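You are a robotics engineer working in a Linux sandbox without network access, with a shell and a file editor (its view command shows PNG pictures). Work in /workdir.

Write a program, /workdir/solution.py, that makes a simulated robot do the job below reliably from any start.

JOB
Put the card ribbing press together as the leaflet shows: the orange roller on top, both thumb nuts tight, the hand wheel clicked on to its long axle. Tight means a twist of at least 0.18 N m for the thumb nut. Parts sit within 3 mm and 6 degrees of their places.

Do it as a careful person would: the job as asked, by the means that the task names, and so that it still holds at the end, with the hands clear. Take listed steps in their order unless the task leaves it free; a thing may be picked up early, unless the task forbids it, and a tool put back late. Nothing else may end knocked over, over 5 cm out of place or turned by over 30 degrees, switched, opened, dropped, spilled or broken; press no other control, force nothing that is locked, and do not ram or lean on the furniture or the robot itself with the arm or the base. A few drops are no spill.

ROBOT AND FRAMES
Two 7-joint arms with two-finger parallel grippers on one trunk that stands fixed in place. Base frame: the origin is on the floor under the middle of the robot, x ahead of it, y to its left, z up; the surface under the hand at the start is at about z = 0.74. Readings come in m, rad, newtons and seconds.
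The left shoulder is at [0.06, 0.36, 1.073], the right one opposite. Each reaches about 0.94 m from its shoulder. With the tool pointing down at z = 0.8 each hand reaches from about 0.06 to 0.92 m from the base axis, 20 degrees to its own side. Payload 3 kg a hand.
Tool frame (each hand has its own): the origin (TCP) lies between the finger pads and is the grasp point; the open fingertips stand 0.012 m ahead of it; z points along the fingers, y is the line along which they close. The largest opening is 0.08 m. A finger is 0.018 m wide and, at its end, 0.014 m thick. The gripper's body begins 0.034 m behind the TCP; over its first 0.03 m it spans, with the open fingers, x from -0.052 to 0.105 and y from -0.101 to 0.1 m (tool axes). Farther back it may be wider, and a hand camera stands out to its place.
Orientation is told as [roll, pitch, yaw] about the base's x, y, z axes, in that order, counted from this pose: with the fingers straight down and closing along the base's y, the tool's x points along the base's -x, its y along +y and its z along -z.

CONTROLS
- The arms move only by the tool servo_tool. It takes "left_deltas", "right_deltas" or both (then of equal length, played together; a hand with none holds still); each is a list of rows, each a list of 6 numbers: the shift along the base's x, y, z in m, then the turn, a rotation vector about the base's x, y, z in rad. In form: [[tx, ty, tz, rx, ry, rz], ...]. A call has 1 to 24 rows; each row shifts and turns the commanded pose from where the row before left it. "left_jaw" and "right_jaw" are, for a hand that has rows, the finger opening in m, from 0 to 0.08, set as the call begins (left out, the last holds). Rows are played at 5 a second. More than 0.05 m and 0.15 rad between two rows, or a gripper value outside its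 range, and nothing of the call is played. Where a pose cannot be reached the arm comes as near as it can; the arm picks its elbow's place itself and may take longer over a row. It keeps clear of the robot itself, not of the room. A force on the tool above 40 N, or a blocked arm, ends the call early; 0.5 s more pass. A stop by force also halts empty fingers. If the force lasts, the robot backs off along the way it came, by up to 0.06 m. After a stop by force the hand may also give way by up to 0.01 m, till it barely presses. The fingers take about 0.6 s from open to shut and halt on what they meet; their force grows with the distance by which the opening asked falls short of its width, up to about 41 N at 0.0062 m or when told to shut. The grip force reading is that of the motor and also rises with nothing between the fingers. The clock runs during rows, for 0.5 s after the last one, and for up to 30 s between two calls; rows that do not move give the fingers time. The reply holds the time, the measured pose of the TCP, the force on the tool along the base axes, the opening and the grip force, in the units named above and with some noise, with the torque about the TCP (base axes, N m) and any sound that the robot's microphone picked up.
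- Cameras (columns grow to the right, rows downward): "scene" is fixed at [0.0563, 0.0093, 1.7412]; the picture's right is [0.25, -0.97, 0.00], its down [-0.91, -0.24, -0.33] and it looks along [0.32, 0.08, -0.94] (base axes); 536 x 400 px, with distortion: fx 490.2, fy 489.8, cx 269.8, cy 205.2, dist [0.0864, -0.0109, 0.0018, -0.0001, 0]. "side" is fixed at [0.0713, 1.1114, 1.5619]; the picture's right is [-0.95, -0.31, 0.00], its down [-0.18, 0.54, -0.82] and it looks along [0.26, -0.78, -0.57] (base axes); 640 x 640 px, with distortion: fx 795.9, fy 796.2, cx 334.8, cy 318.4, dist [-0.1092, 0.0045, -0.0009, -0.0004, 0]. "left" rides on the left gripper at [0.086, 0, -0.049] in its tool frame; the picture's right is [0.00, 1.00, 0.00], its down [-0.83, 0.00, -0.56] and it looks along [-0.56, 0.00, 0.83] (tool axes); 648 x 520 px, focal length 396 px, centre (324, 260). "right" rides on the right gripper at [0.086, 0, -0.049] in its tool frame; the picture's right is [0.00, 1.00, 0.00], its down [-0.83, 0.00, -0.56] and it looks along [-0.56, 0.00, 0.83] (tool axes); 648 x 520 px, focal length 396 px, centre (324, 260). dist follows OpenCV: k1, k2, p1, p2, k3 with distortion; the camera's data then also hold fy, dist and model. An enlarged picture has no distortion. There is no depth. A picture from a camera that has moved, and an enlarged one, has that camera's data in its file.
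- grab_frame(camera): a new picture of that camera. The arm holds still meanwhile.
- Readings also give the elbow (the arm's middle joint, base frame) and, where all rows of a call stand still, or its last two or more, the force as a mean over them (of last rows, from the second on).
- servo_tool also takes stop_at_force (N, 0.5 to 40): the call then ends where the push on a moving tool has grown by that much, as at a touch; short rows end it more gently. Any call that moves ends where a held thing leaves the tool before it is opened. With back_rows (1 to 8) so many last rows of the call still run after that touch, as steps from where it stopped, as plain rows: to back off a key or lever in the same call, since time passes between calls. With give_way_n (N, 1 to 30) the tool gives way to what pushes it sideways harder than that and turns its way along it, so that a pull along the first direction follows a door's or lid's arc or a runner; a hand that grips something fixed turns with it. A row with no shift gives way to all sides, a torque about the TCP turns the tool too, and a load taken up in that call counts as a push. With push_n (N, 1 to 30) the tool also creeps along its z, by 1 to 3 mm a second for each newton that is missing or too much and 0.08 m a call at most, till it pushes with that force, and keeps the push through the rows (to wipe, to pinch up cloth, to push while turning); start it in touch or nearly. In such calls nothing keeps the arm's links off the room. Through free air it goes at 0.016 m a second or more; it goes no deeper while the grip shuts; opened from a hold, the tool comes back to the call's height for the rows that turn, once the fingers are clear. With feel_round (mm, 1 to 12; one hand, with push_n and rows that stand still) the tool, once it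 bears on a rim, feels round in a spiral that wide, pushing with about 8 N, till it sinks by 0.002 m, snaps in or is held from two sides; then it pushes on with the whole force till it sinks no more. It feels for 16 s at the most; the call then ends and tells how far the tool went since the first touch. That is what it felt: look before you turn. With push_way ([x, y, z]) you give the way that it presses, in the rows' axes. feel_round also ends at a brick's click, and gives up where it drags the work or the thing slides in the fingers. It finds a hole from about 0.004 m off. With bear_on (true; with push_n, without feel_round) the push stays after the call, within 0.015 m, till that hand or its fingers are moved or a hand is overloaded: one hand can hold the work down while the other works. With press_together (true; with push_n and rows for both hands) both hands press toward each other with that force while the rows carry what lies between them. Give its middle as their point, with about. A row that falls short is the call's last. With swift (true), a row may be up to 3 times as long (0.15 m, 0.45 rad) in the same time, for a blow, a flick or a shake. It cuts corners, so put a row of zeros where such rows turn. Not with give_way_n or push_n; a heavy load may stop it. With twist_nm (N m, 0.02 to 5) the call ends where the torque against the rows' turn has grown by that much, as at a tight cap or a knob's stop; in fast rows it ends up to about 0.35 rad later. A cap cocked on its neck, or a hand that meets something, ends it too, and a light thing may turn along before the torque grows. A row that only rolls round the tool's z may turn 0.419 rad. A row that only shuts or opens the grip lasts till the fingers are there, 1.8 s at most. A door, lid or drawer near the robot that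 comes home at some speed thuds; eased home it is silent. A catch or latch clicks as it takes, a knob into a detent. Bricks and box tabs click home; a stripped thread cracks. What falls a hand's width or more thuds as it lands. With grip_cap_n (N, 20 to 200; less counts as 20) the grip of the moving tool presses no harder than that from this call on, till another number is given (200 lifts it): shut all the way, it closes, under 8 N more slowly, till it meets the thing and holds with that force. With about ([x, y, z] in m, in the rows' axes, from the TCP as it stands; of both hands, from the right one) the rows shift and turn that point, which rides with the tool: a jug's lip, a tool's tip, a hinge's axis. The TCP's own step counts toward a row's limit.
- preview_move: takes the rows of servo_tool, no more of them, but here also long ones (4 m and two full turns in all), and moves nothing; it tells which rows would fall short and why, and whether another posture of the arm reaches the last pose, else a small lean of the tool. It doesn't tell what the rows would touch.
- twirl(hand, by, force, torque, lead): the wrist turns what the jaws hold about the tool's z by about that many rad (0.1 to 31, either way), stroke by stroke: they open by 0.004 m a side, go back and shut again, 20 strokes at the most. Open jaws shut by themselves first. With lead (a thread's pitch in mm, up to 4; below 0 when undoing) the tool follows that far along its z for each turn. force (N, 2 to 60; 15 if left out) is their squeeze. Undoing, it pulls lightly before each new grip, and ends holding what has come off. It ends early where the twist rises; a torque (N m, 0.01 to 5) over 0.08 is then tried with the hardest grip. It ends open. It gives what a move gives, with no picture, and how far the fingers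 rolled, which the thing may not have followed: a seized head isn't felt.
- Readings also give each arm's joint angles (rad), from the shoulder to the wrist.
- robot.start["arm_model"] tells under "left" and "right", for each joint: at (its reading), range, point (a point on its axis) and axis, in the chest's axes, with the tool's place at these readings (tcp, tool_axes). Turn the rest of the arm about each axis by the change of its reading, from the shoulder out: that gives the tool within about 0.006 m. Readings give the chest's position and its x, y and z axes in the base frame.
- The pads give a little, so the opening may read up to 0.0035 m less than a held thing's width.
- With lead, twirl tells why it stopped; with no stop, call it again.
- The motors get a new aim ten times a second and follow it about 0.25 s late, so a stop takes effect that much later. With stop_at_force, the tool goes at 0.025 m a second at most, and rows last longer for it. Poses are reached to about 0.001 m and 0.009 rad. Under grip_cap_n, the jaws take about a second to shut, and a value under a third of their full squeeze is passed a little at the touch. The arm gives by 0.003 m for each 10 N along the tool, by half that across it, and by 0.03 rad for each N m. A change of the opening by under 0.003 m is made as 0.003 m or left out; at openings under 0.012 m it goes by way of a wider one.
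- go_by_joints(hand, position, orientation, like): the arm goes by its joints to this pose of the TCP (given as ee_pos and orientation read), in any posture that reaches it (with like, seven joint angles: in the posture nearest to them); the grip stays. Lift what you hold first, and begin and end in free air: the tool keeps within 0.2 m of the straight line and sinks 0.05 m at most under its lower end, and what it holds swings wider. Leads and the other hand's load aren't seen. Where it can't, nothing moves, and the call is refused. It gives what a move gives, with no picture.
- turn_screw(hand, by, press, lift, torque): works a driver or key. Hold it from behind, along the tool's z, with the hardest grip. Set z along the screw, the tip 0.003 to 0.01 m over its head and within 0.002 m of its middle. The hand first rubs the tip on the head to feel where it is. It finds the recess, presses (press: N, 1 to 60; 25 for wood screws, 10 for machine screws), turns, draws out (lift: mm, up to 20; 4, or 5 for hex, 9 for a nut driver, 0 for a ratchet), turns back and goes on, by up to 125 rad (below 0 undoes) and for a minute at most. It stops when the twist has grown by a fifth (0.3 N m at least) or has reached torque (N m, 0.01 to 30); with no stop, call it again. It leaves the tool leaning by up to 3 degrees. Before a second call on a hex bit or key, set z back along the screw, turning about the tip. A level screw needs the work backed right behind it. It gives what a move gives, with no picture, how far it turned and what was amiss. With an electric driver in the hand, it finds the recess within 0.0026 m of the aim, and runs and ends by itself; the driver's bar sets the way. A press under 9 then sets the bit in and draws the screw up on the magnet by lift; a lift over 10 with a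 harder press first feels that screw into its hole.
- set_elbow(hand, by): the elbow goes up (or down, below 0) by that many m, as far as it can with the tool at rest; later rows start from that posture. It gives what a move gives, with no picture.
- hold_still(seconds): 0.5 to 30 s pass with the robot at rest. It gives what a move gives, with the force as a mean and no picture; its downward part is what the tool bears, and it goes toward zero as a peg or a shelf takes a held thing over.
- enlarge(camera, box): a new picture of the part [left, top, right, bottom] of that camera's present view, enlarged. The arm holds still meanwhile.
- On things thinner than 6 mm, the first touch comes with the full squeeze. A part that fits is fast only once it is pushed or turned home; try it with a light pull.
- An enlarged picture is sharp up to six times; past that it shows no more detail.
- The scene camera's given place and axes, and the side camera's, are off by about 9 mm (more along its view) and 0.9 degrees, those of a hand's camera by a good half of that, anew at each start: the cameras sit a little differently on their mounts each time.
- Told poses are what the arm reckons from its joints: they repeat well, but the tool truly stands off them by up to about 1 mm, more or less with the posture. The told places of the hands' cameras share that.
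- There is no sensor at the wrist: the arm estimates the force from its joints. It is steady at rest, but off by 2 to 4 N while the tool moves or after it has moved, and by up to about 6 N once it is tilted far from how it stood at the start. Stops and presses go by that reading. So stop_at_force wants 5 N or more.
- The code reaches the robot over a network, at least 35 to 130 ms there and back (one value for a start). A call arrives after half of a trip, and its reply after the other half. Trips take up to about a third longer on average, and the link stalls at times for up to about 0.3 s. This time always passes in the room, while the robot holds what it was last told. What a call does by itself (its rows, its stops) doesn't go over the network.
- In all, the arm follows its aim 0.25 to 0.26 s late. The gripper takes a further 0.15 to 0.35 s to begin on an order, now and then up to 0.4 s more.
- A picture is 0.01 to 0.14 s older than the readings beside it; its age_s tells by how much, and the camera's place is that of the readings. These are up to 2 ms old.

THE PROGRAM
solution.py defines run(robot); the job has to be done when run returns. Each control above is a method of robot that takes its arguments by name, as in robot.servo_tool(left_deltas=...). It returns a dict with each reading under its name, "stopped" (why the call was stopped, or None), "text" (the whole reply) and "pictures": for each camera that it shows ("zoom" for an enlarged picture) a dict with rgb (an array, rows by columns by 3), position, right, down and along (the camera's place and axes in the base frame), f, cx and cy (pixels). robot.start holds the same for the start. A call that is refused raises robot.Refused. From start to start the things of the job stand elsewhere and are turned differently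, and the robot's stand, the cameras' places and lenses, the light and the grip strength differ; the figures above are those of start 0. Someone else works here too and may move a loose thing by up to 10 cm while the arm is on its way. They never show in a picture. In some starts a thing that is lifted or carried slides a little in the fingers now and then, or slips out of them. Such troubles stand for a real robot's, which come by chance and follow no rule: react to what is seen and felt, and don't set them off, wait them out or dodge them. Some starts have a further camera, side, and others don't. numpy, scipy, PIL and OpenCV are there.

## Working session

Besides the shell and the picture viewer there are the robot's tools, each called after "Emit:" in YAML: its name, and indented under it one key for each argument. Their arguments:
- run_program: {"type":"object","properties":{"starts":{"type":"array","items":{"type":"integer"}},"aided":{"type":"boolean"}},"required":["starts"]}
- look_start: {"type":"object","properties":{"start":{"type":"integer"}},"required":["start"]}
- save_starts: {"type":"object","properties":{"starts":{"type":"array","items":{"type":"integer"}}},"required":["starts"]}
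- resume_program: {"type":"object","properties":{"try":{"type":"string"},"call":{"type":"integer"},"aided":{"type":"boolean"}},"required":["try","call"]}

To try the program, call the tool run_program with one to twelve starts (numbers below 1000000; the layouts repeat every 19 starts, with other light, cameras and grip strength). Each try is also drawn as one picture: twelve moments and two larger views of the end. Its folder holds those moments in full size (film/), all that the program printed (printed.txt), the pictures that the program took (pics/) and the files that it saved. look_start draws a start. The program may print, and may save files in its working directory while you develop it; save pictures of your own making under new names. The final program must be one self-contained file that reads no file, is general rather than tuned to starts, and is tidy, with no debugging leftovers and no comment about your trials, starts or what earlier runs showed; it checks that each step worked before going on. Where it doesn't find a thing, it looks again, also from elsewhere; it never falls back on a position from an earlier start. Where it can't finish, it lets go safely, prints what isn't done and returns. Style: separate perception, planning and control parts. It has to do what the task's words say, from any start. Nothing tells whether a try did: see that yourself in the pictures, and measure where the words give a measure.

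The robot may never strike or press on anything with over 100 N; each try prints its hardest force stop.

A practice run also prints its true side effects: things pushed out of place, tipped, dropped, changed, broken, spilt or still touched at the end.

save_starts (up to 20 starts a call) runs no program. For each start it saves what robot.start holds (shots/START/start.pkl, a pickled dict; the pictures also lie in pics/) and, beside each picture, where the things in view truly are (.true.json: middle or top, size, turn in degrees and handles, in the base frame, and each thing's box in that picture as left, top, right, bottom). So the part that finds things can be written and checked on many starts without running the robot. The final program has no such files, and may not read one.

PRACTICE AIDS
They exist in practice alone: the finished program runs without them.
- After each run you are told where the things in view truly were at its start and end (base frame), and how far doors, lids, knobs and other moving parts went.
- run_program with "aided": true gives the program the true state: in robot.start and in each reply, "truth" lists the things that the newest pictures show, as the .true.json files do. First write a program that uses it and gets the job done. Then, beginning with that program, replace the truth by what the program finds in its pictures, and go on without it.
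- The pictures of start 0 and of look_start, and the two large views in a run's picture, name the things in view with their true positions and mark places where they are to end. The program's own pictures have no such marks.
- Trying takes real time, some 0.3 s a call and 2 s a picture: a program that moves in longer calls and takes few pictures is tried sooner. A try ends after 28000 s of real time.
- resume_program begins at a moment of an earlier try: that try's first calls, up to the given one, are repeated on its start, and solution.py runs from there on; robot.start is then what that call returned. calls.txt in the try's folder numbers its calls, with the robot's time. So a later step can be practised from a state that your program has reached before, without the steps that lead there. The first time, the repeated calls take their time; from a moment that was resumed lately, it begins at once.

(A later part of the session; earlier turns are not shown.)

```bash
cd /workdir; ls; wc -l src/*.py; ls dev; ls runs 2>/dev/null | tail -5
```

```text
dev
pics
runs
shots
solution.py
src
src_bak_017
start0
view
   217 src/a_geometry.py
   253 src/b_models.py
   690 src/c_perception.py
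   545 src/d_planning.py
   160 src/e_control.py
   518 src/f_job.py
  2383 total
M0.pkl
M1.pkl
R.py
S.py
build.py
calls.py
e1.py
e2.py
e3.py
e4.py
e5.py
e6.py
ed.py
g.sh
lib0.py
measure.py
measure2.py
measure3.py
mont.py
mounts.pkl
o.py
s.sh
scenes.pkl
stats.py
t1.py
t12.py
t_again.py
t_carry.py
t_case.py
t_col.py
t_drop.py
t_hand.py
t_hole.py
t_hole2.py
t_ko.py
t_mount.py
t_or.py
t_parts.py
t_plan.py
t_post.py
t_rest.py
t_tw.py
t_wheel.py
tail.py
tri.py
truth.py
why.py
x1.py
x2.py
x3.py
x4.py
x5.py
x_drop.py
x_steps.py
021_start105
021_start106
021_start107
022_start107
023_start100
```

```bash
cd /workdir; cat src/a_geometry.py src/b_models.py
```

```text
"""Assembles the card ribbing press with two arms.

The file has five parts: geometry, the models of the kit, perception, planning and control.
Lengths are in metres unless marked as millimetres. A pose is a 4 x 4 matrix.
"""
import contextlib
import copy
import itertools
from dataclasses import dataclass
from functools import lru_cache

import cv2
import numpy as np
from scipy.linalg import block_diag
from scipy.spatial import ConvexHull, cKDTree
from scipy.spatial.distance import cdist
from scipy.spatial.transform import Rotation

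MM = 0.001
DEG = np.pi / 180
HANDS = ("left", "right")


# ======================================================================================
# Geometry
# ======================================================================================

def unit(v):
    v = np.asarray(v, float)
    return v / np.maximum(np.linalg.norm(v, axis=-1, keepdims=True), 1e-12)


def pose_of(position=(0, 0, 0), rotation=np.eye(3)):
    pose = np.eye(4)
    pose[:3, :3] = rotation
    pose[:3, 3] = position
    return pose


def shift(x=0.0, y=0.0, z=0.0):
    return pose_of((x, y, z))


def turn(x=0.0, y=0.0, z=0.0):
    return pose_of(rotation=cv2.Rodrigues(np.array([x, y, z], float))[0])


def nudge(six):
    """The pose given by a shift and a rotation vector."""
    return shift(*six[:3]) @ turn(*six[3:])


def nudges(*values):
    """All poses that combine these values of the three shifts and the three turns."""
    six = np.stack(np.meshgrid(*values), axis=-1).reshape(-1, 6)
    poses = np.tile(np.eye(4), (len(six), 1, 1))
    poses[:, :3, 3], poses[:, :3, :3] = six[:, :3], Rotation.from_rotvec(six[:, 3:]).as_matrix()
    return poses


def either_way(reach, step):
    return np.arange(-round(reach / step), round(reach / step) + 1) * step


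def rotvec(rotation):
    return Rotation.from_matrix(rotation[:3, :3]).as_rotvec()


def as_six(pose):
    return np.r_[pose[:3, 3], rotvec(pose)]


def inverse(pose):
    return pose_of(-pose[:3, :3].T @ pose[:3, 3], pose[:3, :3].T)


def apply(pose, points):
    return np.asarray(points) @ pose[:3, :3].T + pose[:3, 3]


def distance(a, b):
    return float(np.linalg.norm(a[:3, 3] - b[:3, 3]))


def angle(a, b):
    return float(np.arccos(np.clip((np.sum(a[:3, :3] * b[:3, :3]) - 1) / 2, -1, 1)))


def tilt(pose):
    return float(np.arccos(np.clip(pose[2, 2], -1, 1)))


def swing(a, b):
    """The least rotation that takes the direction a to the direction b."""
    axis = np.cross(a, b)
    by = np.arctan2(np.linalg.norm(axis), np.dot(a, b))
    if np.linalg.norm(axis) < 1e-9:
        axis = np.cross(a, np.eye(3)[np.argmin(np.abs(a))])
    return turn(*(unit(axis) * by))


def raised(pose, by):
    return shift(z=by) @ pose


def blend(a, b, share):
    """The pose that lies this share of the way from a to b."""
    rotation = turn(*(share * rotvec(b @ inverse(a)))) @ a
    return pose_of(a[:3, 3] + share * (b[:3, 3] - a[:3, 3]), rotation[:3, :3])


def box(xs, ys, zs):
    """The corners of a box given in millimetres."""
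    return np.array(list(itertools.product(xs, ys, zs)), float) * MM


def lathe(profile, centre=(0, 0), sides=48):
    """The corners of a round solid about z, given as (radius, z) pairs in millimetres."""
    a = np.arange(sides) * 2 * np.pi / sides
    rings = [np.c_[centre[0] + r * np.cos(a), centre[1] + r * np.sin(a), np.full(sides, z)]
             for r, z in profile]
    return np.vstack(rings) * MM


class Solid:
    """A convex body: the planes that bound it and its edges."""

    def __init__(self, corners):
        hull = ConvexHull(corners)
        self.corners = corners
        self.triangles = hull.simplices
        self.planes = np.unique(hull.equations.round(7), axis=0)
        self.middle = corners.mean(axis=0)
        self.radius = np.linalg.norm(corners - self.middle, axis=1).max()
        normals = hull.equations[:, :3]
        self.edges = [(*np.delete(hull.simplices[i], k), normals[i], normals[j])
                      for i, neighbours in enumerate(hull.neighbors) for k, j in enumerate(neighbours)
                      if j > i and normals[i] @ normals[j] < 0.9999]

    def gap(self, points):
        """How far the points lie outside (negative: inside)."""
        return (points @ self.planes[:, :3].T + self.planes[:, 3]).max(axis=1)

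    def hides(self, points, eye, margin):
        """Which points the solid, grown by the margin, hides from the eye."""
        rays = eye - points
        along = np.clip(np.sum((self.middle - points) * rays, axis=1) / np.sum(rays * rays, axis=1), 0, 1)
        near = np.linalg.norm(points + along[:, None] * rays - self.middle, axis=1) < self.radius + 2 * margin
        start = points[near] @ self.planes[:, :3].T + self.planes[:, 3] - margin
        slope = rays[near] @ self.planes[:, :3].T + 1e-12
        crossing = -start / slope
        enter = np.where(slope < 0, crossing, 0).max(axis=1, initial=0)
        leave = np.where(slope > 0, crossing, 1).min(axis=1, initial=1)
        near[near] = enter < leave
        return near


class Shape:
    """A union of convex solids with points along all the edges that a camera could see.

    holes are the rims of round holes: (x, y, z, radius, up) in millimetres, up being +1 or -1.
    """

    def __init__(self, solids, holes=(), spacing=1.5 * MM):
        self.solids = [Solid(corners) for corners in solids]
        self.corners = np.vstack(solids)
        self.low, self.high = self.corners.min(axis=0), self.corners.max(axis=0)
        self.radius = np.linalg.norm(self.corners, axis=1).max()
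        edges = [(s.corners[a], s.corners[b], m, n) for s in self.solids for a, b, m, n in s.edges]
        rows = self._along(edges, spacing)
        rows = rows[self._exposed(*rows.transpose(1, 0, 2))]
        for x, y, z, radius, up in holes:
            rim = lathe([(radius, z)], (x, y), sides=24)
            face = np.array([0.0, 0.0, up])
            rim_edges = [(a, b, face, 0 * face) for a, b in zip(rim, np.roll(rim, 1, axis=0))]
            rows = np.vstack([rows, self._along(rim_edges, spacing)])
        self._rows = rows
        self.keep_edges(slice(None))

    def keep_edges(self, which):
        self.points, steps, self.normal_a, self.normal_b = self._rows[which].transpose(1, 0, 2)
        self.tangents, self.lengths = unit(steps), np.linalg.norm(steps, axis=1)
        self.sharp = np.sum(self.normal_a * self.normal_b, axis=1) < np.cos(25 * DEG)

    @staticmethod
    def _along(edges, spacing):
        rows = []
        for a, b, m, n in edges:
            count = max(1, round(np.linalg.norm(b - a) / spacing))
            rows += [(a + (b - a) * (i + 0.5) / count, (b - a) / count, m, n) for i in range(count)]
        return np.array(rows)

    def _exposed(self, points, steps, normal_a, _):
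        """Leaves out edges that are buried, or that only join two solids in one flat face."""
        across = np.cross(unit(steps), normal_a)
        filled = sum(self.gap(points + 0.1 * MM * (np.cos(a) * normal_a + np.sin(a) * across)) < 0
                     for a in (np.arange(24) + 0.02) * np.pi / 12)
        joined = sum(solid.gap(points) < 0.01 * MM for solid in self.solids) > 1
        return ~joined | ((np.abs(filled - 12) > 1) & (filled < 22))

    def gap(self, points):
        return np.min([solid.gap(points) for solid in self.solids], axis=0)

    def hides(self, points, eye, margin):
        hidden = np.zeros(len(points), bool)
        for solid in self.solids:
            hidden |= solid.hides(points, eye, margin)
        return hidden

    def seen_from(self, eye):
        """The indices of the edge points that show from the eye, and which of them are outline."""
        rays = unit(eye - self.points)
        a, b = np.sum(self.normal_a * rays, axis=1), np.sum(self.normal_b * rays, axis=1)
        outline = a * b < 0
        index = np.flatnonzero(outline | (self.sharp & (np.maximum(a, b) > 0.05)))
        index = index[~self.hides(self.points[index], eye, -0.03 * MM)]
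        return index, outline[index]


# ======================================================================================
# Models of the kit and of the hand (dimensions in millimetres)
# ======================================================================================

TABLE_HEIGHT = 0.74
BOARD_HALF = np.array([170, 430]) * MM
BOARD_THICKNESS = 8 * MM
MAT_THICKNESS = 1.2 * MM
NUT_PITCH = 1.0
HALF_TURN = turn(z=np.pi)
UP = np.array([0.0, 0.0, 1.0])


def prism(outline, ys):
    return np.array([(x, y, z) for x, z in outline for y in ys], float) * MM


def frame_shape():
    insets = [(3 * (1 - np.cos(a)), 3 * (1 - np.sin(a))) for a in np.linspace(0, np.pi / 2, 5)]
    base = np.vstack([box((i - 95, 95 - i), (i - 68, 68 - i), (2 + j, 14 - j)) for i, j in insets])
    half = [box((68, 82), (-10.5, 10.5), (14, 24)),
            lathe([(2.9, 90.5), (2.9, 106.2), (2.1, 107)], (75, 19.5), sides=16)]
    for s in (1, -1):
        half += [np.vstack([box((68, 82), (s * 10.5, s * 28.5), (14, 88.2)),
                            box((69.5, 80.5), (s * 12, s * 27), (90.5,))]),
                 box((-34.65, 34.65), (46.5 + s * 17.05, 46.5 + s * 15.3), (14, 22.1)),
                 box((s * 34.65, s * 32.9), (31.2, 61.8), (14, 22.1))]
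    return Shape([base] + half + [corners * (-1, -1, 1) for corners in half], spacing=3 * MM)


def block_shape():
    solids = []
    for xs, y in (((-7.6, 7.6), 10), ((7.6, 13), 15), ((-7.6, -13), 15)):
        solids.append(box(xs, (-y, y), (-15, -0.5)))
        solids += [np.vstack([box(xs, (s * 5.4, s * y), (-0.5, 12)), box(xs, (s * 7.2, s * y), (15,))])
                   for s in (1, -1)]
    return Shape(solids)


def platform_shape():
    walls = [box((s * 51.4, s * 57), (-24.9, 24.9), (15, 28.6)) for s in (1, -1)]
    return Shape([box((-30, 30), (-12.5, 12.5), (-29, 10.4)), box((-57, 57), (-24.9, 24.9), (10.4, 15))] + walls,
                 spacing=2 * MM)


def roller_shape(long_end):
    axles = [lathe([(4.8, s * 60), (4.8, s * (end - 1.5)), (3.3, s * end)], sides=24)
             for s, end in ((1, long_end), (-1, 90))]
    return Shape([lathe([(14.45, -60), (14.45, 60)])] + axles)


def plate_shape():
    return Shape([box((-88, 88), (-28, 28), (-2, 8))] + [box((s * 69, s * 81), (-9, 9), (-8, -2)) for s in (1, -1)],
                 holes=[(s * 75, s * 19.5, z, 3.65, up) for s in (1, -1) for z, up in ((8, 1), (-2, -1))],
                 spacing=2.5 * MM)


def nut_shape():
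    return Shape([lathe([(13.05, -3), (13.05, 7)]), lathe([(8, -7), (8, -3)], sides=32)],
                 holes=[(0, 0, 7, 3.35, 1), (0, 0, -7, 3.35, -1)], spacing=1.2 * MM)


def wheel_shape():
    profile = [(26.2, -11), (26.2, 7.7), (26, 8.5), (25.5, 9), (24.7, 9.3), (13, 10.6), (1, 11)]
    return Shape([lathe(profile)], holes=[(0, 0, -11, 5.35, -1)])


def finger_shape():
    """The finger on the tool's +y side, with its pad at y = 0."""
    tip = [(8.8, 8.2), (7.6, 10.5), (4.5, 11.85)]
    outline = [(s * x, z) for s in (1, -1) for x, z in [(8.8, -5.8)] + tip]
    solids = [prism(outline, (1.6, 9.5)), prism(outline, (9.52, 14.4)),
              np.vstack([box((-8.8, 8.8), (8.2, 15.4), (-5.8,)), box((-10.5, 10.5), (18, 25.3), (-23,))])]
    for s in (1, -1):
        corner = [(s * x, z) for x, z in tip]
        solids += [np.vstack([prism([(s * g, -5.8), (s * 8.8, -5.8), (s * g, 3 - g), (s * 8.8, 3 - g)], (y,))
                              for g, y in ((0, 1.6), (2.25, 0))]),
                   np.vstack([prism([(s * g, 11.85), (s * g, 3 + g), (s * 8.8, 3 + g)] + corner, (y,))
                              for g, y in ((0, 1.6), (2.25, 0))])]
    return Shape(solids, spacing=0.8 * MM)


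def surface_points(solids, spacing):
    """Points spread over the faces of solids, for tests of clearance."""
    points = []
    for solid in solids:
        for a, b, c in solid.corners[solid.triangles]:
            n = int(max(np.linalg.norm(b - a), np.linalg.norm(c - a), np.linalg.norm(c - b)) / spacing) + 1
            i, j = np.triu_indices(n + 1)
            points.append(a + np.outer(i, b - a) / n + np.outer(n - j, c - a) / n)
    points = np.vstack([solid.corners for solid in solids] + points)
    return points[np.unique(np.round(points / spacing), axis=0, return_index=True)[1]]


@dataclass(eq=False)
class Hold:
    """A way to take a part: where the middle of the pads goes and along which axis they close."""
    point: tuple
    axis: tuple
    width: float
    cost: float = 0.0
    for_seating: bool = True


@dataclass(eq=False)
class Kind:
    """A kind of thing. rests are the directions in it that can point up when it lies still."""
    name: str
    shape: Shape
    colour: str = ""
    count: int = 1
    round: bool = False
    reversible: bool = False
    rests: tuple = ((0, 0, 1),)
    holds: tuple = ()
    spacing: float = 3 * MM
    good_match: float = 0.58  # less for things with rounded or shiny edges, which show badly

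    def __post_init__(self):
        self.cloud = surface_points(self.shape.solids, self.spacing)
        a, b, c = np.sort(self.shape.high - self.shape.low)
        self.least_area, self.most_area = a * c, b * c
        self.aspects = {}  # the edges that show from each direction, filled in as they are needed

    def likes(self, pose):
        """The poses in which the part looks the same; of a round part, one has its y level."""
        if not self.round:
            return [pose, pose @ HALF_TURN]
        ends = [pose, pose @ turn(x=np.pi)] if self.reversible else [pose]
        return [end @ turn(z=np.arctan2(end[2, 1], end[2, 0]) + spin * DEG)
                for end in ends for spin in range(0, 360, 15)]

    def nearest(self, pose, to):
        """Of the poses in which the part looks the same, the one that is turned least from another."""
        if not self.round:
            return min(self.likes(pose), key=lambda like: angle(like, to))
        axis = -pose[:3, 2] if self.reversible and pose[:3, 2] @ to[:3, 2] < 0 else pose[:3, 2]
        return pose_of(pose[:3, 3], (swing(to[:3, 2], axis) @ to)[:3, :3])

    def turned(self, a, b):
        """The angle between two poses of the part, leaving out turns that make no difference."""
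        return angle(self.nearest(a, b), b)


ROLLER_HOLDS = tuple(Hold((0, 0, z), (0, 1, 0), 29, (z / 20) ** 2, abs(z) < 20) for z in (0, 10, -10, 30, -30))
FRAME = Kind("press frame", frame_shape(), "teal", spacing=4 * MM, good_match=0.45)
BLOCK = Kind("bearing block", block_shape(), "brass", 4, rests=((0, 0, 1), (1, 0, 0), (0, 1, 0), (0, 0, -1)),
             holds=(Hold((0, 0, 7), (1, 0, 0), 26), Hold((0, 0, -5), (1, 0, 0), 26, 0.5, False),
                    *(Hold((x, 0, z), (0, 1, 0), 30, 0.5, False) for x in (9, -9) for z in (8, -8))))
PLATFORM = Kind("feed platform", platform_shape(), "white", 2,
                rests=((0, 0, 1), (0, 0.95, 0.31), (0.82, 0, 0.56), (0, 0, -1)),
                holds=(Hold((0, 0, 17), (0, 1, 0), 50, 0.5), Hold((0, 0, -19), (1, 0, 0), 60, 1.0, False),
                       *(Hold((x, y, 26.5), (1, 0, 0), 5.5, 0.3) for x in (54.2, -54.2) for y in (8, -8))))
GREY_ROLLER = Kind("grey roller", roller_shape(90), "white", round=True, reversible=True, rests=((1, 0, 0),),
                   holds=ROLLER_HOLDS, good_match=0.5)
ORANGE_ROLLER = Kind("orange roller", roller_shape(108), "orange", round=True, rests=((1, 0, 0),),
                     holds=ROLLER_HOLDS, good_match=0.38)
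PLATE = Kind("top plate", plate_shape(), "teal", rests=((0, 0, 1), (0, 0, -1)),
             holds=tuple(Hold((x, 0, z), (0, 1, 0), 56, abs(x) / 30, z > 0)
                         for z in (4.5, -3) for x in (0, 20, -20, 45, -45)))
NUT = Kind("thumb nut", nut_shape(), "brass", 2, round=True, rests=((0, 0, 1), (0.6, 0, 0.8), (0, 0, -1), (1, 0, 0)),
           holds=(Hold((0, 0, 5.5), (0, 1, 0), 26), Hold((0, 0, -4), (0, 1, 0), 26, 1.5, False)))
WHEEL = Kind("hand wheel", wheel_shape(), "white", round=True, rests=((1, 0, 0), (0, 0, 1), (0, 0, -1)),
             holds=(Hold((0, 0, 0), (0, 1, 0), 52.4),))
KIT = (FRAME, PLATE, ORANGE_ROLLER, PLATFORM, GREY_ROLLER, WHEEL, BLOCK, NUT)

# Things that only stand in the way. A cradle has the axes of the part in it, x pointing up.
BOARD = Kind("board", Shape([box((-170, 170), (-430, 430), (-1, 0))], spacing=8 * MM), spacing=50 * MM)
LEAFLET = Kind("leaflet", Shape([prism([(0, 8), (0.5, 7.7), (150, 265), (150.5, 264.7)], (-210, 210))], spacing=6 * MM),
               spacing=50 * MM)
LEAFLET_SPACE = Kind("space round the leaflet", Shape([box((5 * k - 8, 200), (-218, 218), (0, 17 + 8.6 * k))
                                                       for k in range(30)], spacing=1), spacing=1)
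ROLLER_CRADLE = Kind("cradle", Shape([box((-17, -6), (-18, 18), (s * 30, s * 47)) for s in (1, -1)]))
WHEEL_CRADLE = Kind("cradle", Shape([box((-28, -12), (s * 10, s * 28), (-12, 12)) for s in (1, -1)]))
CRADLES = {GREY_ROLLER: ROLLER_CRADLE, ORANGE_ROLLER: ROLLER_CRADLE, WHEEL: WHEEL_CRADLE}

# The hand, in the tool's axes.
FINGER = finger_shape()
PAD_MIDDLE, FINGERTIP = 3 * MM, 12 * MM
WIDEST_OPENING = 0.08
POINTING_DOWN = pose_of(rotation=np.diag([-1.0, 1.0, -1.0]))
HAND_BODY = np.array([[(-21, -102, -98), (21, 102, -34.5)], [(-53, -19, -86), (-21, 19, -47)],
                      [(66, -16, -86), (106, 16, -46)], [(21, -8, -102), (70, 8, -66)],
                      [(-55, -90, -290), (55, 90, -98)]]) * MM
FINGER_BODY = np.array([[(-8.8, 0, -6), (8.8, 14.5, 9)], [(-6, 0, 9), (6, 14.5, 12.2)],
                        [(-10, 8, -15), (10, 21, -6)], [(-10.5, 11, -35), (10.5, 26.5, -15)]]) * MM


def hand_boxes(opening):
    """The hand as boxes, each given by its lowest and its highest corner."""
    finger = FINGER_BODY + (0, opening / 2, 0)
    return np.vstack([finger, np.sort(finger * (1, -1, 1), axis=1), HAND_BODY])


@lru_cache(maxsize=None)
def hand_points(opening):
    solids = [Solid(box(*corners.T / MM)) for corners in hand_boxes(opening)]
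    return np.vstack([surface_points(solids[:8], 3 * MM), surface_points(solids[8:-1], 5 * MM),
                      surface_points(solids[-1:], 15 * MM)])


def finger_poses(opening):
    return [shift(y=opening / 2), HALF_TURN @ shift(y=opening / 2)]


@dataclass(eq=False)
class Seat:
    """Where a part belongs, in the frame's axes."""
    kind: Kind
    pose: np.ndarray
    depth: float  # how far the part goes in after it first meets the frame
    slides: tuple = (0,)  # the heights from which it may be left to slide home, in millimetres

    @property
    def way_out(self):
        return self.pose[:3, 2] if self.kind is WHEEL else UP


def pair_of_seats(kind, place, depth, slides=(0,), lying=False):
    """A seat, and its twin on the other side of the frame."""
    pose = shift(*np.multiply(place, MM)) @ turn(y=np.pi / 2 * lying)
    return [Seat(kind, side @ pose, depth * MM, slides) for side in (np.eye(4), HALF_TURN)]


LOWER_BLOCK_SEATS = pair_of_seats(BLOCK, (75, 0, 39), 66.5, (0, 26, 30, 34, 40))
GREY_ROLLER_SEATS = pair_of_seats(GREY_ROLLER, (0, 0, 44), 50, (0, 4, 8), lying=True)[:1]
PLATFORM_SEATS = pair_of_seats(PLATFORM, (0, 46.5, 43), 18, (0, 4, 8))
UPPER_BLOCK_SEATS = pair_of_seats(BLOCK, (75, 0, 69), 36.5, (0, 4, 10))
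ORANGE_ROLLER_SEATS = pair_of_seats(ORANGE_ROLLER, (0, 0, 74), 20, (0, 4), lying=True)
PLATE_SEATS = pair_of_seats(PLATE, (0, 0, 92.5), 16.5)[:1]
NUT_SEATS = pair_of_seats(NUT, (75, 19.5, 107.5), 6.5)
WHEEL_SEATS = pair_of_seats(WHEEL, (103, 0, 74), 16, lying=True)


@dataclass(eq=False)
class Thing:
    kind: Kind
    pose: np.ndarray
    seat: Seat = None  # once it is built in

    @property
    def position(self):
        return self.pose[:3, 3]

    @property
    def body(self):
        return self.kind.shape, self.pose

    def is_near(self, other, gap):
        """Whether it could come within this gap of another thing, were they turned toward each other."""
        return other is not self and distance(self.pose, other.pose) < self.kind.shape.radius + other.kind.shape.radius + gap
```

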